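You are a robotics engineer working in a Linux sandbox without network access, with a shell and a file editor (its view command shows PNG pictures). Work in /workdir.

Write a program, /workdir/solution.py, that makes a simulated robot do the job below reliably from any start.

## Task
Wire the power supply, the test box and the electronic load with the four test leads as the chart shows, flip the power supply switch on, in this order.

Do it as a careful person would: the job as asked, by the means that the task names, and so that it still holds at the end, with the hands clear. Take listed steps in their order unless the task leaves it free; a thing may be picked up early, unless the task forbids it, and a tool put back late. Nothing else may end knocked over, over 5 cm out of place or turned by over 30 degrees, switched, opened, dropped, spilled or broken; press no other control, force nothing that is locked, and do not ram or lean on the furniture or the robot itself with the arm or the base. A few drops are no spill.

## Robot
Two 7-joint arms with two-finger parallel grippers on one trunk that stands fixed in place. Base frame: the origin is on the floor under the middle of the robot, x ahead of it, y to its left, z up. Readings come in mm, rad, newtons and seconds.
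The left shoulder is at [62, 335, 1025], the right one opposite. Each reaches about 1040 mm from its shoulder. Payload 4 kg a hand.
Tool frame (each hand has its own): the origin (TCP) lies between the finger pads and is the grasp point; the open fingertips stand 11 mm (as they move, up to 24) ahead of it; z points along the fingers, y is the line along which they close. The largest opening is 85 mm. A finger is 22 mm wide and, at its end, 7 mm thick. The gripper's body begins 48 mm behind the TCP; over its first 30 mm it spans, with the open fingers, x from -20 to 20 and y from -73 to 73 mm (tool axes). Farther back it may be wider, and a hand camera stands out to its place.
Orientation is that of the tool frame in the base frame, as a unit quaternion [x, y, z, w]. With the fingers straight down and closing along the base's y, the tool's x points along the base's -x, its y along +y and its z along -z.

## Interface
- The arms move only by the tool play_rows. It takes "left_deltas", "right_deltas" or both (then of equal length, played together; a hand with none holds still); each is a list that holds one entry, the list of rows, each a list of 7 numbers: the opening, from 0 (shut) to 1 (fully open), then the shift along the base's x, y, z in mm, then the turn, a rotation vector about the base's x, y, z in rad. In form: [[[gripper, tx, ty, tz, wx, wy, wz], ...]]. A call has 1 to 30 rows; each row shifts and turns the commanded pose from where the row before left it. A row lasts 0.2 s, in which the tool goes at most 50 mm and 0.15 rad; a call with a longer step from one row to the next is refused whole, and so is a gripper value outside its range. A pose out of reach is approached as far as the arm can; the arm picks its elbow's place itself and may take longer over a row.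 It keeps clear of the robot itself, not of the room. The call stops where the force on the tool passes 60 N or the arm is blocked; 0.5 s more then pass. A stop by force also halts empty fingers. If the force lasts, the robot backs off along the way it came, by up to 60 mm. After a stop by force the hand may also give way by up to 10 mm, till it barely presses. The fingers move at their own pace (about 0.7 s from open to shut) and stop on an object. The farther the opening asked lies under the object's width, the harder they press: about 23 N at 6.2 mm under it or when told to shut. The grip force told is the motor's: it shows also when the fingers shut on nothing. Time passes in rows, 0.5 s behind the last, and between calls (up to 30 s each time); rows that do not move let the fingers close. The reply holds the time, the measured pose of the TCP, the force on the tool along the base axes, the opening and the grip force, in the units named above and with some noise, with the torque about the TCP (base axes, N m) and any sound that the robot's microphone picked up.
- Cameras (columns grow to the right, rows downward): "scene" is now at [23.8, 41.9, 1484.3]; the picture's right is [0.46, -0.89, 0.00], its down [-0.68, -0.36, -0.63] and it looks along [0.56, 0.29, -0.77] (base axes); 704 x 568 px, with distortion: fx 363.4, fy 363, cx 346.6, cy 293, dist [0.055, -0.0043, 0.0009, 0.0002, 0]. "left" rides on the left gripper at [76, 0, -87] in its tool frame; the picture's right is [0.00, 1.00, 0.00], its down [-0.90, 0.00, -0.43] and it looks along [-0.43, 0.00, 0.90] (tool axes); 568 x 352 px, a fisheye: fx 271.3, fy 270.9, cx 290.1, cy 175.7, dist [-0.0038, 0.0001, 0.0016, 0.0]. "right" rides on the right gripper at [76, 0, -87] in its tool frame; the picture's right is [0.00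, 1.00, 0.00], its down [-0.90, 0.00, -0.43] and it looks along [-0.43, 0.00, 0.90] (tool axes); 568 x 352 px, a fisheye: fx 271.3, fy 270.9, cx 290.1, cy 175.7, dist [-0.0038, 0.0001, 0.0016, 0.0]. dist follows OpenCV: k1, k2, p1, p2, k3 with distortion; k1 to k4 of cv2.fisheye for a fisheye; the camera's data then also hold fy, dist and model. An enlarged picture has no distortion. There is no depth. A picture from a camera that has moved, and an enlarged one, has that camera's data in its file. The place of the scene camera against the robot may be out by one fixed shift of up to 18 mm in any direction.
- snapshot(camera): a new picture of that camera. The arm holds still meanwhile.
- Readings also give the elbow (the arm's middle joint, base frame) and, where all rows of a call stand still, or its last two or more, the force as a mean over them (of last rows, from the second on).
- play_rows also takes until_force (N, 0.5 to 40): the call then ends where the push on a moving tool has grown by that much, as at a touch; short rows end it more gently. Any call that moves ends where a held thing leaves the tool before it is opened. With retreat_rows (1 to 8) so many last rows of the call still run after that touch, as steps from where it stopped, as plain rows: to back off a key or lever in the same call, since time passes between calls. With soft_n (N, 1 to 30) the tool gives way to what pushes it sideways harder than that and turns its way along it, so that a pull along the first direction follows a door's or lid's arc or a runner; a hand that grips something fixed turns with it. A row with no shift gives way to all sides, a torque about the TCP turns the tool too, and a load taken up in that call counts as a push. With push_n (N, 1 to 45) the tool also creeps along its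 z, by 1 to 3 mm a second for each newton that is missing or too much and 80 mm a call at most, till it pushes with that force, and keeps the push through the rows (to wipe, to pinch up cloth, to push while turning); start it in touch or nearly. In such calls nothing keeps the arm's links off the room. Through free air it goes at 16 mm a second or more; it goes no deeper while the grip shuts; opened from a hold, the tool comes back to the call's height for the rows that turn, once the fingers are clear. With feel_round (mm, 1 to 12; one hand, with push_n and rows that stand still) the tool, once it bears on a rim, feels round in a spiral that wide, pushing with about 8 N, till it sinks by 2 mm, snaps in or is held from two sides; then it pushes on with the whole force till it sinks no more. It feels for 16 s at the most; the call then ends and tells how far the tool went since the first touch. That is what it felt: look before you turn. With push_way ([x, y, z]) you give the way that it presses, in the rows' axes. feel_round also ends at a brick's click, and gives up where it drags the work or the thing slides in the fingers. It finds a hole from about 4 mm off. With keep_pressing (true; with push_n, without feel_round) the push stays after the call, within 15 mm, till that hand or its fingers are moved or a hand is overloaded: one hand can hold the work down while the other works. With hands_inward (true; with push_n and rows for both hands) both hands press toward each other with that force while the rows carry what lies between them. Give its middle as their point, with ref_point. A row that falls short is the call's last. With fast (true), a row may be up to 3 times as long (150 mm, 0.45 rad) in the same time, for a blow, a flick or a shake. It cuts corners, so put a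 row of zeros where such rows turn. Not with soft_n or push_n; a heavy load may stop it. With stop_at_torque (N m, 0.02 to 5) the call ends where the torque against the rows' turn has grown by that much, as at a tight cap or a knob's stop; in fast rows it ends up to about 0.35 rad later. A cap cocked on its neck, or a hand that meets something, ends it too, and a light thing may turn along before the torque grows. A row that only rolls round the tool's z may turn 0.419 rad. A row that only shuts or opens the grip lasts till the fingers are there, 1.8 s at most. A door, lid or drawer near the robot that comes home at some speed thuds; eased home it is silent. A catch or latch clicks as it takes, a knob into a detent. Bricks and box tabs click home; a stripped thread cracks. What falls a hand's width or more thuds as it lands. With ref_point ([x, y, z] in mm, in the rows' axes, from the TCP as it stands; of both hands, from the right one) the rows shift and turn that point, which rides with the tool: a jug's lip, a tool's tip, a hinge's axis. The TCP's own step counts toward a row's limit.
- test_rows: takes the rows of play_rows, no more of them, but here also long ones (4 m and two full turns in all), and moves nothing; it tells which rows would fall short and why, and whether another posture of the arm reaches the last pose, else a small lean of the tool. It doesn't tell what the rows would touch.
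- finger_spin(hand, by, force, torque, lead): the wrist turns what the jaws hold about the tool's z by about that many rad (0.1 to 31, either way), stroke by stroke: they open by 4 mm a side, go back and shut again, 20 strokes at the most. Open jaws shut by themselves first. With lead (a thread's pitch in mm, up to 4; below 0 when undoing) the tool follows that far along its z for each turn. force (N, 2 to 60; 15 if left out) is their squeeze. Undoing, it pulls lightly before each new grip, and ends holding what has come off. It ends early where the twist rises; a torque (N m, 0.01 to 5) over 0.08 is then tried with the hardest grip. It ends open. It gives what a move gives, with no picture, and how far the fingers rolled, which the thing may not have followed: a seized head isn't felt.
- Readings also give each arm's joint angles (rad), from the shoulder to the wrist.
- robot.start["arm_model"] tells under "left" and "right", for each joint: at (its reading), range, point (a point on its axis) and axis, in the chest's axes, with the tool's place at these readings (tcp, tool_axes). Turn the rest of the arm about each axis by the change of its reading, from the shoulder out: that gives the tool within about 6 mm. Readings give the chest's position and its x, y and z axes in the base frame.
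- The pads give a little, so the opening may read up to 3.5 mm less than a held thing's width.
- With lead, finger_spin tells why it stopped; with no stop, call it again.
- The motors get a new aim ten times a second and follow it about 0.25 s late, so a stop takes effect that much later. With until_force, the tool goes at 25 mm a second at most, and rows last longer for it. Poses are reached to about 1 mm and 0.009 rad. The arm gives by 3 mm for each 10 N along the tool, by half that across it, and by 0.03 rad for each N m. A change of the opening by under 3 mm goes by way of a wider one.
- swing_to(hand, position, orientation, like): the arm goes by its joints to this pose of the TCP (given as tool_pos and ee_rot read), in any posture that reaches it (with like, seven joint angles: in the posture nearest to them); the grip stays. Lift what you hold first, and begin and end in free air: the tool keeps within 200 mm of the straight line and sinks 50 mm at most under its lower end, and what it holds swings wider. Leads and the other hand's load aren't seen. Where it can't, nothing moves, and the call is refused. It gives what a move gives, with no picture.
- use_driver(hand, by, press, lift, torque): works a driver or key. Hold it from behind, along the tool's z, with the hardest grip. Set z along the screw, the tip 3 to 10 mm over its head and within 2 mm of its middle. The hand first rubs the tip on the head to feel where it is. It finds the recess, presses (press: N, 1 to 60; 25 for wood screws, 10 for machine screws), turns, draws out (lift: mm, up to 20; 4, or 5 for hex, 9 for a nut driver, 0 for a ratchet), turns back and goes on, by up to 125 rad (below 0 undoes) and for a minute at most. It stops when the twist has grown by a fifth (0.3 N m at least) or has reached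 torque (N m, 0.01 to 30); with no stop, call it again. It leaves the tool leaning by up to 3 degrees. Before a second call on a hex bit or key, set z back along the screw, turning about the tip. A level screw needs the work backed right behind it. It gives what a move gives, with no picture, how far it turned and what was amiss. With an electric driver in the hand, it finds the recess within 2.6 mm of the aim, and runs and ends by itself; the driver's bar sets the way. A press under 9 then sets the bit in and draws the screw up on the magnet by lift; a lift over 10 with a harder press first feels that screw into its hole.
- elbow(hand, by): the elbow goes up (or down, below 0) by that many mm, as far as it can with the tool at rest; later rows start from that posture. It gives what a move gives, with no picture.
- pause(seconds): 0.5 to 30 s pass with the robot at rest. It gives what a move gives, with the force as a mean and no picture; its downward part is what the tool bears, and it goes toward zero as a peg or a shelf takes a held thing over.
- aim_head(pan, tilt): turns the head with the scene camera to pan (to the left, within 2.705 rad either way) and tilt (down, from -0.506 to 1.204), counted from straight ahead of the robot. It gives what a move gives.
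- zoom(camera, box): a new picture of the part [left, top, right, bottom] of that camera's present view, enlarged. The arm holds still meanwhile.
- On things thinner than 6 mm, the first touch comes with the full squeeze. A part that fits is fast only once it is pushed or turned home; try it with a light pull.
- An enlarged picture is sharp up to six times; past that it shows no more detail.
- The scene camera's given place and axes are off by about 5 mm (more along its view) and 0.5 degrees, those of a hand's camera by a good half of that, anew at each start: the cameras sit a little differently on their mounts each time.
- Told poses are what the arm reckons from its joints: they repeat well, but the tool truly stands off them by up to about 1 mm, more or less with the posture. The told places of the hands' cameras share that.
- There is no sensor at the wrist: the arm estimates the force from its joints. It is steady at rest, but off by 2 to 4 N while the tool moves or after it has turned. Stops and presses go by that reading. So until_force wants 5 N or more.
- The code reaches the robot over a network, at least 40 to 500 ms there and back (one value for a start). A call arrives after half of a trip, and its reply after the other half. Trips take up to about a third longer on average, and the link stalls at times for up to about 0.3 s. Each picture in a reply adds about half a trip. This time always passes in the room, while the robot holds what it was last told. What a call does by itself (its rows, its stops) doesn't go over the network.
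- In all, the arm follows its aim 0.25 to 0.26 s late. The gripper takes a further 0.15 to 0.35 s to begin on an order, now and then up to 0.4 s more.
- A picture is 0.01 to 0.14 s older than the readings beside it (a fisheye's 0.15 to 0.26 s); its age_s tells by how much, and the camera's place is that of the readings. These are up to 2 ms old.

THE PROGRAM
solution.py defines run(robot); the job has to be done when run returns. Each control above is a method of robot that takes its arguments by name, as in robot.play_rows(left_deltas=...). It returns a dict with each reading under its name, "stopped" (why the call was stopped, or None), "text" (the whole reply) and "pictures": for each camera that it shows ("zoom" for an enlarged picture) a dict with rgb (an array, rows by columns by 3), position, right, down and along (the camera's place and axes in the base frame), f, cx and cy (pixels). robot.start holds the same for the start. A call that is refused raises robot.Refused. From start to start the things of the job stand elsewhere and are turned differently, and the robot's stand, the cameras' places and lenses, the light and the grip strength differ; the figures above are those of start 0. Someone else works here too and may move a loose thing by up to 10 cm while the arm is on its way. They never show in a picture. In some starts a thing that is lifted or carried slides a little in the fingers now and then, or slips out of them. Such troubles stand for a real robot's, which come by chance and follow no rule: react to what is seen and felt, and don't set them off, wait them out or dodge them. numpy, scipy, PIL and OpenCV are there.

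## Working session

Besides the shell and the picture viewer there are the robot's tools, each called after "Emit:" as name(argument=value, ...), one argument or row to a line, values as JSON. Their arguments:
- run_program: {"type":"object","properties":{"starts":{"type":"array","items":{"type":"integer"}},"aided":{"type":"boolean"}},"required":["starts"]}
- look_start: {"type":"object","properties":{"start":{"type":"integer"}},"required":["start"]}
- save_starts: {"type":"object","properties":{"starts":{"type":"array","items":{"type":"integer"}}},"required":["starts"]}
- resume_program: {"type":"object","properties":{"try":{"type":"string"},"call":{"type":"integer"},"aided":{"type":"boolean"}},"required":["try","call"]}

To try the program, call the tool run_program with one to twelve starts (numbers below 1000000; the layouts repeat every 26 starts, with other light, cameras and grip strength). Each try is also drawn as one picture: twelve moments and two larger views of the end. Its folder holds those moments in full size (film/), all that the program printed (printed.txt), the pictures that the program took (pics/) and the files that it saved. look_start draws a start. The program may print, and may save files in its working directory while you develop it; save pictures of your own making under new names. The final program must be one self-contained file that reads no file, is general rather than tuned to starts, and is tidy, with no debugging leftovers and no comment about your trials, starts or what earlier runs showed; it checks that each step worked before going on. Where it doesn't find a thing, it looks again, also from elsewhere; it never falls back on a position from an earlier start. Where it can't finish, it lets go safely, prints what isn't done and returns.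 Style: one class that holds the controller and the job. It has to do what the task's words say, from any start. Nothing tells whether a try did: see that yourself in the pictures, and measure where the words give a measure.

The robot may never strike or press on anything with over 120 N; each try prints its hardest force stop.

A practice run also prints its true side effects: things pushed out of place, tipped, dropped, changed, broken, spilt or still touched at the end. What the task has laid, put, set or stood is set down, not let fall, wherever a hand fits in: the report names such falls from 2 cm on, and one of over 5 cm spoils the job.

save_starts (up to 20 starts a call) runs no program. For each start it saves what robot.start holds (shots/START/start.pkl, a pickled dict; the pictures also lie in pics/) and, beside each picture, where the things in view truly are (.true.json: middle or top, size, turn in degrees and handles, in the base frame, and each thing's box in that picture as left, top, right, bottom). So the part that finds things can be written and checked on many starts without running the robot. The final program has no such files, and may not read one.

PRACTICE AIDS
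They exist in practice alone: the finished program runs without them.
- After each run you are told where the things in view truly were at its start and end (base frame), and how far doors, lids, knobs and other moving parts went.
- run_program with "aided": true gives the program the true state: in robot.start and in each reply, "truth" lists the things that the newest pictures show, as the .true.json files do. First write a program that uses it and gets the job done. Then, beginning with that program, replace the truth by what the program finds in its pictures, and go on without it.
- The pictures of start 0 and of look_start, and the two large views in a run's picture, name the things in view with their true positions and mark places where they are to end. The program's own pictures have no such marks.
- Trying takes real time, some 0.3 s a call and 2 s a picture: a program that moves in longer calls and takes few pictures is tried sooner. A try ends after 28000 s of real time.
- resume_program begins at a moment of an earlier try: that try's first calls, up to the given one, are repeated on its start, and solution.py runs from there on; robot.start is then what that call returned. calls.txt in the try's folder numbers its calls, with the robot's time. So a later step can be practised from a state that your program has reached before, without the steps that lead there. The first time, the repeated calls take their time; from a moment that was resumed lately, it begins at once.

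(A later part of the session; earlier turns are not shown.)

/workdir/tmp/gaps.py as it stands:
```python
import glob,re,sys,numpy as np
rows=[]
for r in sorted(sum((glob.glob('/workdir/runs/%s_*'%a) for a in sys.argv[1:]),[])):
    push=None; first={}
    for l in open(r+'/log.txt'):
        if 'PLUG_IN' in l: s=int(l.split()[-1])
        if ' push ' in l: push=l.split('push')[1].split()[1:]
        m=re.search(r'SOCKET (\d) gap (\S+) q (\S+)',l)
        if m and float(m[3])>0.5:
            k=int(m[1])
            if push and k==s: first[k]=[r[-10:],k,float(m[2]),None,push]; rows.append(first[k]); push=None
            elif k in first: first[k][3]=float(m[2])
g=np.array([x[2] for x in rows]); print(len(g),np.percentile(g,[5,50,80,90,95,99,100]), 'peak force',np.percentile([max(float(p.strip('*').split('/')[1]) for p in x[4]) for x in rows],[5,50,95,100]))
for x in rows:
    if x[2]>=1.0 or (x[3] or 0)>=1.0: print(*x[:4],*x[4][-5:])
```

```bash
cd /workdir && cut -c1-230 runs/029_start167775/log.txt | head -210
```

```text
[#6 t4 r] bench {'red': [0, 2], 'black': [1, 3], 'yellow': [6, 9], 'blue': [7, 8]}
    supply [636.6  79.9 792.4] 0.1
    box [652.8 -42.4 792.4] -2.3
    load [ 637.  -301.4  792.4] 0.2
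[#6 t4 r] WIRE supply
[#9 t19 l] FLIPPED [-1.   0.2 -1.   1.8  0.2  1.3  3.1] [-1.8  0.5 -2.   2.1 -2.6 -1.  -0.3]
[#12 t25 l] box
    supply [628.1  82.6 782.1] 0.1
    box [644.4 -39.6 782.1] -2.3
    load [ 628.5 -298.7  782.1] 0.2
  sighted [0, 1, 2, 3, 4, 5, 6]
  sighted [1, 2, 3, 4, 5, 6]
  sighted [0, 1, 2, 3, 4, 5, 6]
  sighted [0, 1, 2, 3, 4, 5]
calib n 26 z 782.2 mount [2.1 0.3 1. ] [-0.4  0.1 -0.1] misfit 0.07
   #27 stopped in row 10 (left hand): touch
      guarded [655.   64.8 871. ] [-0.7 -0.1  0.1]
calib n 26 z 782.5 mount [2.2 0.5 0.8] [-0.4  0.1 -0.1] misfit 0.07
[#28 t44 l] survey supply
    supply [630.7  85.4 782.5] -0.2
    box [646.3 -37.3 782.5] -2.8
    load [ 630.7 -296.1  782.5] 0.2
[#31 t47 l] see [508.1   9.  746.9] 165
      black 0.88 [551.1  43.6] -23 {}   
      black 0.87 [570.7 102.7] -22 {}   
      red 0.94 [558.2 -82.1] 5 {}   
      red 0.94 [559.9 -19.5] 6 {}   
      plan [2, 3, 1, 0]
[#31 t47 l] PICK red [558.2 -82.1]
[#35 t52 l] see [544.3 -83.3 746.9] 50
      red 0.92 [558.7 -81.6] 6 {}   
[#39 t59 l] grip 0.0 -> 12.9 43.0 [535.5 -83.9 767.4] [-2.2  0.8  2. ]
[#40 t61 l] PLUG_IN 2
[#45 t66 l] held slip [ 0.4 -0.3 -0.1] yaw,pitch [-0.2  0.3] q 0.69
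      socket [ 0.  -0.1  0. ]
   #47 stopped in row 11 (left hand): touch
      guarded [618.2 -40.6 802.7] [-0.7 -2.4 -1.4]
   #51  heard: snap
[#54 t77 l] push True 4.7/1 4.7/6 4.5/8 4.0/9 0.7/6* -0.0/9* -0.1/11* -0.1/-2*
      side R0.2 3,3 4,3 3,2 1,0 1,2 2,3 -1,-2
[#55 t79 l] grip 21.0 -> 21.3 0.0 [624.2 -38.6 804.7] [ 1.8 -2.3 -1.2]
      track 0.3 [0.4 0.2 0. ]
[#60 t84 l] SOCKET 2 gap -0.0 q 0.70
[#63 t88 l] see [547.3  45.4 746.9] 165
      black 0.87 [570.4 103.2] -23 {}   
      black 0.86 [551.3  44.1] -24 {}   
      red 0.93 [563.9 -17. ] -22 {}   
      plan [3, 1, 0]
[#63 t88 l] PICK black [551.3  44.1]
[#67 t92 l] see [538.5  49.8 746.9] 50
      black 0.90 [550.8  44. ] -24 {}   
[#71 t100 l] grip 0.0 -> 12.9 43.1 [529.5  53.7 767.4] [-0.2 -0.7  1.2]
[#72 t101 l] PLUG_IN 3
[#77 t107 l] held slip [-0.4 -0.8  0.4] yaw,pitch [-0.5  0.3] q 0.68
      socket [-0.  -0.5  0.4]
   #79 stopped in row 10 (left hand): touch
      guarded [617.  -69.6 803.4] [-0.7 -0.9 -0.7]
   #83  heard: snap
[#86 t118 l] push True 6.5/1 6.3/7 6.1/9 5.3/11 2.8/9* 1.2/10* 1.2/13* 1.3/-2*
      side R0.2 3,5 2,4 3,4 2,2 2,2 1,2 -4,-3
[#87 t120 l] grip 21.0 -> 21.3 0.1 [622.3 -69.4 803.4] [ 0.  -1.1  0.9]
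      track 0.3 [ 0.2 -0.1  0. ]
[#91 t124 l] SOCKET 3 gap -0.0 q 0.71
[#94 t127 l] see [554.2  48.5 746.9] 165
      black 0.83 [571. 110.] 41 {}   {'red'}
      red 0.94 [563.5 -16.7] -22 {}   
      plan [0, 1]
[#94 t127 l] PICK red [563.5 -16.7]
[#98 t131 l] see [550.6 -11.4 746.9] 50
      red 0.93 [563.6 -17.1] -22 {}   
      red 0.63 [526.4   3.3] 147 {'red': 6} AWK HEMMED 
[#102 t139 l] grip 0.0 -> 12.9 42.7 [542.6  -8.1 767.6] [-1.  -1.1 -1.3]
[#103 t140 l] PLUG_IN 0
[#108 t146 l] held slip [ 0.9 -0.6 -0.3] yaw,pitch [-0.5  0.3] q 0.67
      socket [ 0.  -0.3 -0.1]
   #110 stopped in row 11 (left hand): touch
      guarded [602.1  85.7 803.2] [ 0.6 -3.4 -0.5]
   #113  heard: snap
[#116 t156 l] push True 4.7/-1 4.6/6 3.9/11 1.5/8* -0.1/6* -0.3/9* -0.4/1*
      side R0.2 1,1 3,2 2,2 3,1 2,2 1,-1
[#117 t158 l] grip 21.0 -> 21.3 0.0 [608.4  87.8 804.6] [ 0.3 -1.5  0.9]
      track 0.3 [-0.1  0.2  0. ]
[#121 t162 l] SOCKET 0 gap -0.0 q 0.69
[#124 t165 l] see [560.5 100.8 746.9] 165
      black 0.78 [570.4 108.9] 42 {'red': 14}  HEMMED {'red'}
      plan [1]
[#124 t165 l] DRAW black [570.4 108.9]
      grip at 171 yaw 88 shift [-22.7 -33.    0. ] turn -14
[#129 t177 l] grip 0.0 -> 3.3 43.0 [453.2 -14.7 764.9] [-0.3 -0.8  1. ]
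   #131 stopped in row 13 (left hand): touch
      guarded [436.3 -42.3 773.2] [3.4 0.2 2.3]
[#133 t185 l] grip 14.0 -> 14.4 0.1 [436.7 -42.9 769.4] [ 0.3 -1.9 -2.5]
[#138 t192 l] see [560.   99.6 746.9] 165
[#141 t194 l] see [500.5  46.1 746.9] 165
[#144 t197 l] see [ 493.5 -123.8  746.9] 165
[#147 t201 l] see [507.5 215.9 746.9] 165
      black 0.73 [545.3  91.1] 47 {'red': 22}  HEMMED 
      plan [1]
[#147 t201 l] DRAW black [545.3  91.1]
      grip at 52 yaw 43 shift [-9.6 39.6  0. ] turn -26
[#152 t211 l] grip 0.0 -> 2.7 42.4 [508.9  52.9 764.9] [-0.7 -0.3 -0.2]
[#156 t219 l] grip 14.0 -> 14.1 0.1 [501.2  93.4 765.9] [-2.   0.6 -0.3]
[#161 t224 l] see [535.7  80.9 746.9] 165
      black 0.82 [522.  121.5] 79 {}   
      plan [1]
[#161 t224 l] PICK black [522.  121.5]
[#166 t231 l] see [519.4 107.7 746.9] 50
      black 0.75 [515.2 121.6] 82 {'red': 5}  HEMMED {'red'}
Looking again: the black plug does not lie free where it was seen.
[#167 t232 l] grip 21.0 -> 21.6 0.1 [517.3  98.5 852.2] [-1.4  2.3 -1.3]
[#171 t238 l] see [519.4 107.7 746.9] 165
      black 0.80 [515.9 121.9] 82 {}   {'red'}
      plan [1]
[#171 t238 l] DRAW black [515.9 121.9]
      grip at 112 yaw 81 shift [38.3 41.6  0. ] turn 5
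[#176 t250 l] grip 0.0 -> 2.4 43.3 [501.8  11.3 765.2] [-1.3  2.2 -1.9]
   #178 stopped in row 14 (left hand): touch
      guarded [525.9  35.7 772.3] [-0.2 -0.3  0.5]
   #179 stopped in row 3 (left hand): touch
      guarded [526.7  35.4 770.7] [-0.5  2.5 -1.2]
[#180 t258 l] grip 14.0 -> 14.4 0.1 [526.7  35.4 771. ] [-1.9  2.6 -3. ]
[#185 t265 l] see [513.9 108.1 746.9] 165
      black 0.83 [521.7 145.5] 100 {} AWK HEMMED {'red'}
      black 0.62 [601.  122.2] 92 {'black': 7} AWK HEMMED {'red'}
      plan [1]
[#185 t265 l] DRAW black [521.7 145.5]
      grip at 138 yaw 48 shift [ -11.7 -104.6    0. ] turn -19
   #189 stopped in row 6 (left hand): touch
      guarded [517.5   7.  768.7] [0.  2.2 0.7]
[#190 t276 l] grip 0.0 -> 2.4 42.4 [519.4   5.8 769.5] [ 1.7 -1.1  1.5]
[#195 t289 l] grip 14.0 -> 14.4 0.2 [504.7 -96.5 772.3] [0.2 2.3 1.3]
[#200 t295 l] see [524.  131.7 746.9] 165
      black 0.72 [568.9  23.3] 53 {}   
      plan [1]
[#200 t295 l] PICK black [568.9  23.3]
[#204 t300 l] see [560.5  12.1 746.9] 50
      black 0.78 [568.8  23. ] 54 {}   
[#208 t307 l] grip 0.0 -> 12.9 43.1 [555.7   4.6 767.5] [2.5 1.7 0.7]
[#209 t309 l] PLUG_IN 1
Trying again: the left hand cannot get to [568.  51. 802.].
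   #216 stopped in row 12 (left hand): touch
      guarded [555.5   4.9 769.9] [-2.3  0.4  3.8]
[#217 t324 l] grip 21.0 -> 21.6 0.1 [555.5   4.8 769.9] [-2.2 -1.3  2.1]
      track 0.3 None
[#222 t330 l] SOCKET 0 gap 9.4 q 0.29
      track 0.8 None
      track 0.3 None
[#225 t333 l] SOCKET 0 gap 10.4 q 0.29
      track 0.8 None
      track 0.3 None
[#228 t336 l] SOCKET 0 gap 10.0 q 0.35
      track 0.8 None
      track 0.3 None
[#231 t339 l] SOCKET 1 gap 5.4 q 0.25
      track 0.8 None
      track 0.3 None
[#234 t342 l] SOCKET 1 gap 2.2 q 0.25
      track 0.8 None
      track 0.3 None
[#237 t345 l] SOCKET 1 gap 5.8 q 0.32
      track 0.8 None
      track 0.3 None
[#240 t348 l] SOCKET 2 gap 8.4 q 0.33
      track 0.8 None
      track 0.3 None
[#243 t352 l] SOCKET 2 gap 8.0 q 0.34
      track 0.8 None
      track 0.3 None
[#246 t355 l] SOCKET 2 gap 11.6 q 0.34
      track 0.8 None
      track 0.3 None
[#249 t358 l] SOCKET 3 gap 10.8 q 0.31
      track 0.8 None
      track 0.3 None
[#252 t361 l] SOCKET 3 gap 9.8 q 0.30
      track 0.8 None
      track 0.3 None
[#255 t364 l] SOCKET 3 gap 10.0 q 0.32
      track 0.8 None
[#258 t368 l] see [560.5  12.1 746.9] 165
      black 0.68 [571.8  22.4] 46 {}   {'red'}
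      red 0.92 [607.9  82.8] 6 {'black': 36}  HEMMED 
[#261 t370 l] see [508.4   9.1 746.9] 165
      black 0.73 [571.2  21.1] 46 {}   {'red'}
      black 0.65 [610.6 131.8] 84 {} AWK HEMMED {'red'}
      red 0.88 [614.1  82. ] 6 {'black': 12}  HEMMED 
      red 0.63 [571.7  74.9] -166 {'red': 9} AWK HEMMED {'black'}
[#264 t374 l] see [ 501.4 -160.8  746.9] 165
[#267 t378 l] see [515.3 179.  746.9] 165
      black 0.63 [605.9 115.8] 96 {} AWK HEMMED {'red'}
      red 0.85 [612.2  63.3] 5 {'black': 6}  HEMMED 
      red 0.65 [568.2  63.7] -187 {'red': 5} AWK HEMMED {'black'}
      plan [2, 0, 3, 1]
[#267 t378 l] DRAW red [612.2  63.3]
      grip at 50 yaw 19 shift [-48.  -2.   0.] turn -2
   #270 stopped in row 6 (left hand): touch
      guarded [563.   56.2 811. ] [-0.1  0.3  3.5]
[#271 t385 l] grip 14.0 -> 14.4 0.1 [563.   56.3 811. ] [0.6 0.  3.5]
[#275 t389 l] see [590.8  68.4 746.9] 165
      black 0.72 [571.7  22.6] 46 {}   {'red'}
      black 0.63 [616.9   8.8] 100 {} AWK HEMMED {'red'}
      red 0.93 [603.8  76.5] 5 {'red': 9, 'black': 24}  HEMMED 
[#278 t392 l] see [508.4   9.1 746.9] 165
      black 0.73 [571.3  21. ] 46 {}   {'red'}
      black 0.64 [610.3 131.7] 88 {} AWK HEMMED {'red'}
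      red 0.88 [614.9  82.4] 5 {'black': 10}  HEMMED 
      red 0.63 [572.   76.1] -167 {'red': 8} AWK HEMMED {'black'}
      plan [2, 0, 3, 1]
[#278 t392 l] DRAW red [603.8  76.5]
      grip at 51 yaw 18 shift [-48.  -2.   0.] turn -1
```

View /workdir/runs/029_start167775/film.png

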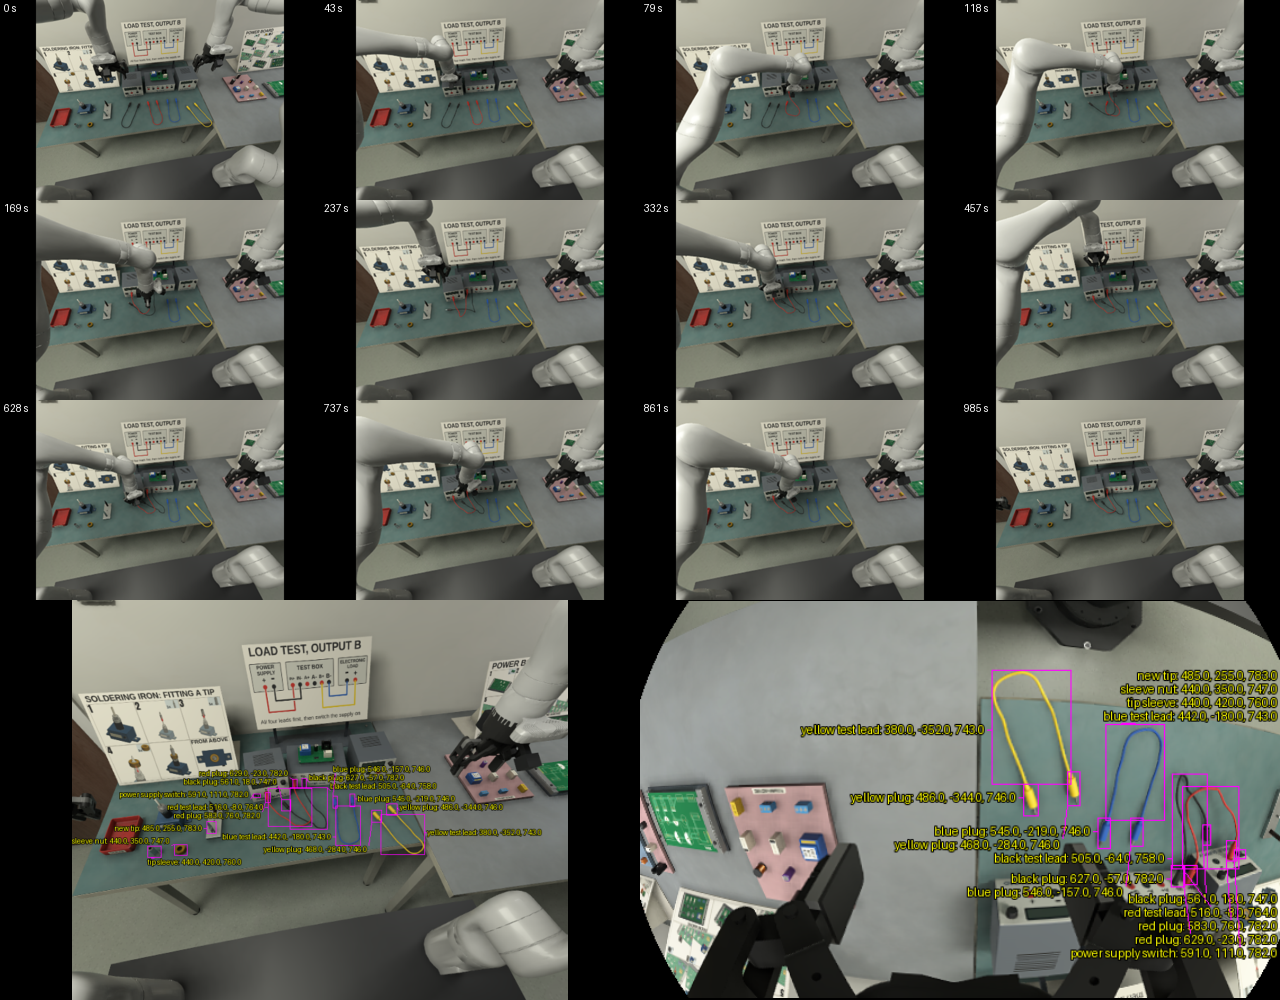

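```bash
cd /workdir && ls runs/029_start167775/pics | grep png | sed -n 1,70p | tr '\n' ' '; ls runs/029_start167775/film; sed -n 120,215p runs/029_start167775/calls.txt | cut -c1-200; cat tmp/show.py
```

```text
000_left.png 000_right.png 000_scene.png 003_scene.png 004_zoom.png 005_zoom.png 006_zoom.png 014_zoom.png 017_zoom.png 021_zoom.png 024_zoom.png 028_zoom.png 036_zoom.png 041_zoom.png 053_zoom.png 071_zoom.png 075_zoom.png 080_zoom.png 092_zoom.png 108_zoom.png 112_zoom.png 116_zoom.png 128_zoom.png 143_zoom.png 146_zoom.png 163_zoom.png 166_zoom.png 169_zoom.png 173_zoom.png 189_zoom.png 194_zoom.png 200_zoom.png 216_zoom.png 232_zoom.png 237_zoom.png 256_zoom.png 260_zoom.png 263_zoom.png 266_zoom.png 269_zoom.png 272_zoom.png 275_zoom.png 279_zoom.png 282_zoom.png 285_zoom.png 288_zoom.png 291_zoom.png 294_zoom.png 298_zoom.png 301_zoom.png 304_zoom.png 313_zoom.png 316_zoom.png 331_zoom.png 336_zoom.png 339_zoom.png 342_zoom.png 345_zoom.png 349_zoom.png 352_zoom.png 355_zoom.png 358_zoom.png 361_zoom.png 364_zoom.png 367_zoom.png 370_zoom.png 374_zoom.png 377_zoom.png 392_zoom.png 406_zoom.png 00_0s.png
01_43s.png
02_79s.png
03_118s.png
04_169s.png
05_237s.png
06_332s.png
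07_457s.png
08_628s.png
09_737s.png
10_861s.png
11_985s.png
120 161.9 s pause
121 162.0 s zoom
122 164.0 s play_rows
123 165.1 s pause
124 165.1 s zoom
125 168.9 s play_rows
126 170.0 s play_rows
127 172.8 s play_rows
128 174.5 s play_rows
129 176.7 s play_rows
130 177.6 s play_rows
131 180.9 s play_rows
132 182.1 s play_rows
133 184.9 s play_rows
134 186.5 s play_rows
135 187.6 s play_rows
136 190.8 s play_rows
137 191.8 s pause
138 191.9 s zoom
139 193.4 s play_rows
140 194.4 s pause
141 194.5 s zoom
142 196.4 s play_rows
143 197.4 s pause
144 197.5 s zoom
145 200.1 s play_rows
146 201.2 s pause
147 201.2 s zoom
148 203.7 s play_rows
149 204.8 s play_rows
150 207.6 s play_rows
151 209.2 s play_rows
152 211.1 s play_rows
153 212.1 s play_rows
154 215.6 s play_rows
155 216.8 s play_rows
156 218.7 s play_rows
157 220.3 s play_rows
158 221.4 s play_rows
159 223.2 s play_rows
160 224.2 s pause
161 224.3 s zoom
162 227.8 s play_rows
163 228.8 s play_rows
164 229.7 s play_rows
165 230.8 s pause
166 230.9 s zoom
167 232.5 s play_rows
168 234.1 s play_rows
169 237.4 s play_rows
170 238.5 s pause
171 238.5 s zoom
172 242.2 s play_rows
173 243.4 s play_rows
174 246.1 s play_rows
175 247.9 s play_rows
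176 250.2 s play_rows
177 251.2 s play_rows
178 254.6 s play_rows
179 255.8 s play_rows
180 257.7 s play_rows
181 259.3 s play_rows
182 260.4 s play_rows
183 263.8 s play_rows
184 264.9 s pause
185 264.9 s zoom
186 267.6 s play_rows
187 268.8 s play_rows
188 271.5 s play_rows
189 273.5 s play_rows
190 275.5 s play_rows
191 276.4 s play_rows
192 283.0 s play_rows
193 285.0 s play_rows
194 286.1 s play_rows
195 288.7 s play_rows
196 290.3 s play_rows
197 291.4 s play_rows
198 293.8 s play_rows
199 294.8 s pause
200 294.9 s zoom
201 297.7 s play_rows
202 298.7 s play_rows
203 299.7 s pause
204 299.8 s zoom
205 300.9 s play_rows
206 303.4 s play_rows
207 305.2 s play_rows
208 307.2 s play_rows
209 308.7 s play_rows
210 309.7 s play_rows
211 312.2 s play_rows
212 313.8 s play_rows
213 314.7 s play_rows
214 315.9 s play_rows
215 318.4 s play_rows
exec(open('/workdir/tmp/t.py').read())
# usage: show.py cols size run:n,n,n run:n ...
cols,size=int(sys.argv[1]),int(sys.argv[2]); ims=[]
for a in sys.argv[3:]:
    r,ns=a.split(':'); r=glob.glob('/workdir/runs/'+r.replace('_','_start'))[0]
    for n in ns.split(','):
        im=cv2.imread(picof(r,int(n)))[...,::-1]; k=size/im.shape[1]; im=cv2.resize(im,None,fx=k,fy=k,interpolation=cv2.INTER_AREA).copy()
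        cv2.putText(im,a.split(':')[0]+' #'+n,(4,16),0,0.5,(255,255,0),1); ims.append(im)
save('/workdir/tmp/a.png',grid(ims,cols))
```

```bash
cd /workdir && sed -n 330,640p solution.py; python3 tmp/gaps.py 029
```

```text
    """Columns and rows of points on a map."""
    return ((points - ground.corner) @ level_axes(ground.yaw))[..., 1::-1]


def from_map(ground, places):
    """Points at rows and columns of a map."""
    return ground.corner + places @ level_axes(ground.yaw)[:, :2].T


def colour_masks(image, usable):
    """How much each place of a map looks like each lead, from 0 to 1, judged against the mat."""
    mat = np.median(image[usable], 0) if usable.any() else np.zeros(3)
    red, green, blue = np.moveaxis(np.log((np.nan_to_num(image) + 6) / (mat + 6)), -1, 0)
    shade = np.where(usable, green, 0.0).astype(np.float32)
    shade -= cv2.morphologyEx(cv2.GaussianBlur(shade, (0, 0), 1.5), cv2.MORPH_CLOSE, disc(25))

    def ramp(value, low, high):
        return np.clip((value - low) / (high - low), 0, 1)

    masks = {"red": ramp(red - green, 0.65, 1.0), "blue": ramp(blue - green, 0.25, 0.5),
             "yellow": ramp(green - blue, 0.3, 0.7)}
    coloured = cv2.dilate(np.maximum.reduce(list(masks.values())), disc(5))
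    dark = cv2.morphologyEx(ramp(-shade, 0.05, 0.2), cv2.MORPH_CLOSE, disc(7))  # closed over a barrel's gleam
    masks["black"] = np.minimum(ramp(red - green - 0.2 * shade, 0.12, 0.24), dark) * (1 - coloured)
    return {colour: (mask * usable).astype(np.float32) for colour, mask in masks.items()}


def patch(back, front, inner, outer):
    """Points (along, across) that fill a strip on both sides of a plug's axis."""
    along, across = np.meshgrid(np.linspace(back, front, 10), np.linspace(inner, outer, 4))
    return np.c_[np.tile(along.ravel(), 2), np.r_[across.ravel(), -across.ravel()]]


def find_plugs(masks, colour):
    """Plugs of a colour on a ground map of 1 mm a pixel, as (score, row, column, turn), the best first."""
    own = masks[colour]
    hidden = np.maximum.reduce([m for c, m in masks.items() if c != colour])
    soft = cv2.GaussianBlur(np.dstack([own, hidden]), (0, 0), 0.8)
    parts = [(patch(-BARREL + 1, -1, 0.7, 5.3), 0.8), (patch(-BARREL - BOOT - 8, -BARREL - 2, 0.2, 1.4), 0.2),
             (patch(-BARREL - 3, 2, 7.7, 10), -0.4), (patch(2.5, 9, 0.5, 5), -0.3),
             (patch(-BARREL - BOOT, -BARREL - 3, 5, 7), -0.2)]
    shape = np.vstack([p for p, _ in parts]) + [BARREL / 2, 0]
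    weights = np.concatenate([np.full(len(p), w / len(p)) for p, w in parts])

    def rate(poses):
        cos, sin = np.cos(poses[:, 2:]), np.sin(poses[:, 2:])
        rows = poses[:, :1] + shape[:, 0] * cos - shape[:, 1] * sin
        columns = poses[:, 1:2] + shape[:, 0] * sin + shape[:, 1] * cos
        seen = np.nan_to_num(pick(soft, np.stack([columns, rows], -1)))
        return seen[..., 0] @ weights + 0.6 * seen[..., 1] @ np.maximum(weights, 0)

    thick = cv2.GaussianBlur(own, (0, 0), 5)
    found = []
    for _ in range(14):
        row, column = np.unravel_index(thick.argmax(), thick.shape)
        if thick[row, column] < 0.42:
            break
        cv2.circle(thick, (int(column), int(row)), 14, 0, -1)
        poses = np.array(list(itertools.product(row + np.arange(-9, 10, 3), column + np.arange(-9, 10, 3),
                                                np.arange(-np.pi, np.pi, np.pi / 18))))
        best = poses[rate(poses).argmax()]
        for size in (1.5, 0.7, 0.3):
            poses = best + np.array(list(itertools.product(range(-2, 3), repeat=3))) * size * [1, 1, 0.04]
            scores = rate(poses)
            best = poses[scores.argmax()]
        found.append((scores.max(), *best))
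    plugs = []
    for score, row, column, turn in sorted(found, reverse=True):
        if score > 0.62 and all(np.hypot(row - r, column - c) > 12.5 for _, r, c, _ in plugs):
            plugs.append((score, row, column, turn))
    return [(s, r + BARREL / 2 * np.cos(t), c + BARREL / 2 * np.sin(t), t) for s, r, c, t in plugs]


def draw_line(ground, image, points, value, width):
    cv2.polylines(image, [np.round(to_map(ground, points)).astype(np.int32)], False, value, width)


def trace_cable(ground, ridge, start, yaw, count):
    """So many points 4 mm apart along the smoothest ridge on a map, from a start and a heading on."""
    ridge = cv2.GaussianBlur(ridge, (0, 0), 1.5)
    bends = np.radians([-18, -9, -3, 0, 3, 9, 18])
    paths, turns, scores = np.array([[to_map(ground, start)[::-1]]]), np.array([yaw - ground.yaw]), np.zeros(1)
    for _ in range(count):
        paths, turns = np.repeat(paths, len(bends), 0), (turns[:, None] + bends).ravel()
        ends = paths[:, -1] + 4 * np.c_[np.cos(turns), np.sin(turns)]
        scores = (scores[:, None] - 4 * bends ** 2).ravel() + np.nan_to_num(pick(ridge, ends[:, ::-1]))
        order = np.argsort(-scores)
        keep = order[np.sort(np.unique(np.round(np.c_[ends, 10 * turns])[order], axis=0, return_index=True)[1])][:200]
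        paths, turns, scores = np.hstack([paths, ends[:, None]])[keep], turns[keep], scores[keep]
    return from_map(ground, paths[0])


def lying_plugs(ground, colour, sockets):
    """A lead's loose plugs on a map, each with its cable, the leads that crowd it and a map of the room round it."""
    ridge = np.maximum(ground.masks[colour], 0.5 * np.maximum.reduce(list(ground.masks.values())))
    for socket in ground.boots.keys() & sockets:
        hanging = trace_cable(ground, ridge, ground.boots[socket], ground.heading + np.pi, 26)
        draw_line(ground, ridge, hanging, 0.2, 6)
    solid = {c: cv2.morphologyEx((mask > 0.5).astype(np.uint8), cv2.MORPH_OPEN, disc(3))
             for c, mask in ground.masks.items()}
    zone = np.array([[along, across, 0] for along in np.arange(-BARREL - 4, PIN + 2) for across in range(-20, 21)
                     if along < 0 or abs(across) < 9])
    plugs = []
    for score, row, column, turn in find_plugs(ground.masks, colour):
        front, axes = from_map(ground, np.array([row, column])), level_axes(ground.yaw + turn)
        way = axes[:, 0]
        outline = to_map(ground, front + patch(-BARREL - 5, 5, 0, 8) @ axes[:, :2].T)
        if np.nan_to_num(pick(ground.usable.astype(np.float32), outline)).mean() < 0.9:
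            continue
        cable = trace_cable(ground, ridge, front - (BARREL + 4) * way, ground.yaw + turn + np.pi, 40)
        others = {**solid, colour: solid[colour].copy()}
        draw_line(ground, others[colour], cable, 0, 9)
        draw_line(ground, others[colour], np.array([front, cable[0]]), 0, 17)
        clutter = {c: np.nansum(pick(mask.astype(np.float32), to_map(ground, front + zone @ axes.T))) / CABLE
                   for c, mask in others.items()}
        line = to_map(ground, np.linspace(cable[:-1], cable[1:], 4))
        hidden = pick(ground.masks[colour], line) < 0.2
        under = {c for c, mask in ground.masks.items() if np.any(hidden & (pick(mask, line) > 0.8))}
        free = np.pad(ground.usable & (sum(others.values()) == 0), 1).astype(np.uint8)
        sight = front - ground.eye
        front += way * 0.6 * PLUG_RADIUS * (sight @ way) / sight[2]  # a slanting view stretches the barrel
        plugs.append(SimpleNamespace(colour=colour, score=score, front=front, yaw=ground.yaw + turn, way=way,
                                     cable=cable, clutter=clutter, under=under, ground=ground, seated=False,
                                     room=cv2.distanceTransform(free, cv2.DIST_L2, 5)[1:-1, 1:-1]))
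    return plugs


def room_at(plug, points):
    """How far points are from all that lies round a plug and its cable."""
    return np.nan_to_num(pick(plug.room, to_map(plug.ground, points)))


def plug_edges(view, front, way):
    """Pixels and normals of the edges that a camera behind and above a plug sees."""
    toward = view.place - front
    toward = unit(toward - way * (toward @ way))
    side = np.cross(way, toward)

    def arc(at, radius, start, end, count):
        a = np.radians(np.linspace(start, end, count))[:, None]
        return front + way * at + radius * (np.cos(a) * toward + np.sin(a) * side)

    tip = front + way * (PIN - 1.5)
    beyond = unit(np.cross(side, view.place - tip))
    beyond *= np.sign(beyond @ way)
    a, k = np.radians(np.linspace(-45, 45, 12))[:, None], np.linspace(0.2, 0.9, 8)[:, None]
    pin_shows = (tip - front - PLUG_RADIUS * toward) @ beyond > -1.2
    curves = [tip + 1.55 * (np.cos(a) * beyond + np.sin(a) * side) if pin_shows else arc(0, PLUG_RADIUS, -18, 18, 12),
              arc(1 - BARREL, PLUG_RADIUS, -65, 65, 12), arc(-BARREL, PLUG_RADIUS - 0.95, -65, 65, 12),
              arc(-BARREL, 3.95, -65, 65, 12), arc(-BARREL - BOOT, 2.76, -65, 65, 10)]
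    for sign in (1, -1):
        curves += [arc(0, PLUG_RADIUS, 22 * sign, 62 * sign, 10),
                   arc(1 - BARREL, PLUG_RADIUS, 92 * sign, 128 * sign, 8),
                   front - way * (BARREL + BOOT * k) + sign * side * (3.95 - 1.19 * k)]
    pixels = [project(view, c) for c in curves]
    tangents = unit(np.vstack([np.gradient(p, axis=0) for p in pixels]))
    return np.vstack(pixels), np.c_[-tangents[:, 1], tangents[:, 0]]


def edge_meter(view):
    """A function that tells from 0 to 1 how much of an edge the view has at pixels, across their normals."""
    image = np.log(cv2.GaussianBlur(view.rgb, (0, 0), 1.2) + 25)

    def strength(pixels, normals):
        step = np.linalg.norm(pick(image, pixels + 1.5 * normals) - pick(image, pixels - 1.5 * normals), axis=-1)
        return np.nan_to_num(step / (step + 0.12))

    return strength


def fit_plug(view, front, axes):
    """Where a plug truly is that should be at front and point along the first of axes: (front, way, quality)."""
    strength, size = edge_meter(view), np.array(view.rgb.shape[1::-1])
    grip = front - axes[:, 0] * 14

    def pose(x):
        way = axes @ Rotation.from_euler("zy", [x[3], -x[4]]).apply([1.0, 0, 0])
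        return grip + axes @ x[:3] + way * 14, way

    everywhere = np.dstack(np.meshgrid(*map(np.arange, size)))
    wide, high = (int(k * scale_at(view, grip)) for k in (2.5, 9))
    maps = [np.pad(strength(everywhere, np.array([np.cos(a), np.sin(a)])), ((high,), (wide,)))
            for a in np.arange(8) * np.pi / 8]

    def slide(x):
        pixels, normals = plug_edges(view, *pose(x))
        pixels = np.clip(np.round(pixels), 0, size - 1).astype(int)
        ways = np.round(np.arctan2(normals[:, 1], normals[:, 0]) / np.pi * 8).astype(int) % 8
        scores = np.mean([maps[k][v:v + 2 * high + 1, u:u + 2 * wide + 1] for (u, v), k in zip(pixels, ways)], 0)
        down, across = np.unravel_index(scores.argmax(), scores.shape)
        at = grip + axes @ x[:3]
        moved = on_plane(view, project(view, at) + [across - wide, down - high], at, view.axes[:, 2])
        return scores.max(), np.r_[(moved - grip) @ axes, x[3:]]

    def settle(x):
        for reach in (4, 3, 2):
            pixels, normals = plug_edges(view, *pose(x))
            offsets = np.arange(-reach, reach + 0.1, 0.25)
            found = strength(pixels + offsets[:, None, None] * normals, normals)
            best = (found * np.exp(-0.15 * (offsets[:, None] / reach) ** 2)).argmax(0)
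            targets, weights = pixels + offsets[best][:, None] * normals, found.max(0)
            x = least_squares(lambda x: np.r_[((plug_edges(view, *pose(x))[0] - targets) * normals).sum(1) * weights,
                                              x / [10, 10, 10, 0.05, 1]],
                              x, loss="soft_l1", f_scale=0.4, x_scale=[1, 1, 1, 0.03, 0.03], max_nfev=8).x
        return strength(*plug_edges(view, *pose(x))).mean(), x

    sight = unit(grip - view.place) @ axes
    starts = [slide(np.r_[sight * depth, 0, pitch])
              for depth in np.arange(-9, 10, 3) for pitch in np.radians(np.arange(-22, 25, 2))]
    quality, x = max((settle(x) for _, x in sorted(starts, key=lambda s: -s[0])[:4]), key=lambda s: s[0])
    return (*pose(x), quality)


def plug_in_socket(view, socket, yaw):
    """How far a plug stands out of a socket, and how sure it is that one is there."""
    strength, axes = edge_meter(view), level_axes(yaw)
    sight = unit(socket - view.place)
    shifts = np.arange(-2, 2.1, 0.1)[:, None, None] * scale_at(view, socket) * np.array([1, 0])
    best = (0.0, 0.0)
    for gap, depth, sag in itertools.product(np.arange(-2, PIN - 2, 0.2), (-3, 0, 3), (0, 0.04, 0.08)):
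        way = axes @ unit(np.array([1, 0, sag]))
        pixels, normals = plug_edges(view, socket + depth * sight - gap * way, way)
        best = max(best, (strength(pixels[12:] + shifts, normals[12:]).mean(1).max(), gap))
    return best[::-1]


WELL_HELD = SimpleNamespace(front=HOLD @ tool_axes(0, TILT), way=tool_axes(0, TILT)[0])  # in the tool's axes


def hand_points(opening):
    """Points that fill the gripper, in the tool's axes."""
    depths, thick = [-100, -78, -50, -30, -14, 23], [40, 20, 20, 18, 11, 11]
    wide = [40, 68, 68, opening / 2 + 35, opening / 2 + 14, opening / 2 + 7]
    return np.array([[i * np.interp(z, depths, thick), j * np.interp(z, depths, wide), z]
                     for z in np.linspace(-100, 23, 25) for i in (-1, 0, 1) for j in np.linspace(-1, 1, 9)])


def clear_of(panels, seated, points, margin):
    """Whether all points stay out of the instruments' housings, and out of and from under the seated plugs."""
    blocks = [(name, first, last, 0, height - SOCKET_HEIGHT) for name, (first, last, height) in HOUSINGS.items()]
    blocks += [(SOCKETS[s][0], SOCKETS[s][1] - PLUG_RADIUS, SOCKETS[s][1] + PLUG_RADIUS, BARREL + BOOT, PLUG_RADIUS)
               for s in seated]
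    for name, first, last, out, top in blocks:
        deep, left, up = ((points - panels[name].origin) @ level_axes(panels[name].yaw)).T
        if np.any((first - margin < -left) & (-left < last + margin) & (deep > -out - margin) & (up < top + margin)):
            return False
    return True


def lead_course(ends, before=None):
    """A lead from its left plug to its right one: an elastic U that rubs on the mat as it leaves its course before."""
    count = 28
    link = (CABLE_LENGTH - 8 * sum(end.seated for end in ends)) / count
    lengths = np.r_[BARREL + BOOT, [link] * count, BARREL + BOOT]
    relaxed = np.pi * np.clip((np.arange(count + 2) - (count + 1) / 2) * link / 150 + 0.5, 0, 1)
    yaws = ends[0].yaw + np.array([0, wrap(ends[1].yaw - ends[0].yaw)])
    firm = [100 if end.seated else 3 for end in ends]

    def laid(turns):
        links = lengths[:, None] * np.c_[np.cos(turns + relaxed), np.sin(turns + relaxed)]
        return SimpleNamespace(turns=turns, points=ends[0].front[:2] - np.cumsum(np.r_[[[0, 0]], links], 0))

    def strain(turns):
        points = laid(turns).points
        rubbing = 0.005 * (points - before.points)[5:-5].ravel() if before else []
        return np.r_[14 * np.diff(turns), points[-1] - ends[1].front[:2], (turns[[0, -1]] - yaws) * firm, rubbing]

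    return laid(least_squares(strain, before.turns if before else np.linspace(*yaws, count + 2), ftol=1e-5).x)


def plan_moves(plugs, wiring, seated, panels):
    """Pairs (plug, socket) that leave each lead untwisted, in the order in which the fewest plugs get covered."""
    ahead, loose = level_axes(panels["box"].yaw)[:, 0], {}
    for colour in {plug.colour for plug in plugs}:
        own = [plug for plug in plugs if plug.colour == colour]
        way = unit(sum(plug.way for plug in own) + 0.5 * ahead)
        own.sort(key=lambda plug: plug.front @ np.cross(way, UP))
        loose.update(zip([socket for socket in wiring[colour] if socket not in seated], own))
    whole = [colour for colour, ends in wiring.items() if {*ends} & {*loose} and {*ends} <= seated | {*loose}]

    def plugged(socket, out):
        return SimpleNamespace(front=socket_point(panels, socket, out), yaw=panels[SOCKETS[socket][0]].yaw, seated=True)

    @functools.cache
    def course(colour, done):
        ends = {s: plugged(s, 0) if s in seated or s in done else loose[s] for s in wiring[colour]}
        if not done:
            return lead_course([*ends.values()])
        carried = {**ends, done[-1]: plugged(done[-1], CARRY_OUT)}
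        return lead_course([*ends.values()], lead_course([*carried.values()], course(colour, done[:-1])))

    def risk(socket, done):
        plug, moved = loose[socket], {loose[s].colour for s in done}
        courses = {colour: course(colour, tuple(s for s in done if s in wiring[colour])).points
                   for colour in whole if moved & {colour, plug.colour}}
        front, way, crowd = plug.front[:2], plug.way[:2], 0.0
        if plug.colour in courses:
            own = courses[plug.colour][::1 if socket == wiring[plug.colour][0] else -1]
            way, courses[plug.colour] = unit(own[0] - own[1]), own[8:]
        body = front - np.linspace(-8, BARREL, 5)[:, None] * way
        for points in courses.values():
            gap = np.linalg.norm(np.linspace(points[:-1], points[1:], 4).reshape(-1, 1, 2) - body, axis=2).min()
            crowd += 1 / (1 + np.exp(min((gap - 20) / 5, 20)))
        crowd += sum(min(1.0, length / 5) for colour, length in plug.clutter.items() if colour not in moved)
        above = set().union(*(p.under for p in plugs if p.colour == plug.colour))
        dragged = any(loose[s].colour in above for s in loose if s not in done)
        askew = np.arccos(np.clip(way @ ahead[:2], -1, 1))
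        backward = 1 / (1 + np.exp((1.5 - askew) / 0.15))
        tethered = plug.colour in moved or not seated.isdisjoint(wiring[plug.colour])
        return (crowd + plug.awkward) * (1 + 0.3 * tethered) + 2 * (dragged + backward) + 0.1 * askew

91 [-0.4 -0.2  0.   0.  -0.   0.2  0.2] peak force [10.  12.  15.5 17. ]
```

```bash
cd /workdir && python3 tmp/show.py 3 520 029_167775:31,63,94,124,138,141,147,161,171,185,200,258
```

```text
(no output)
```

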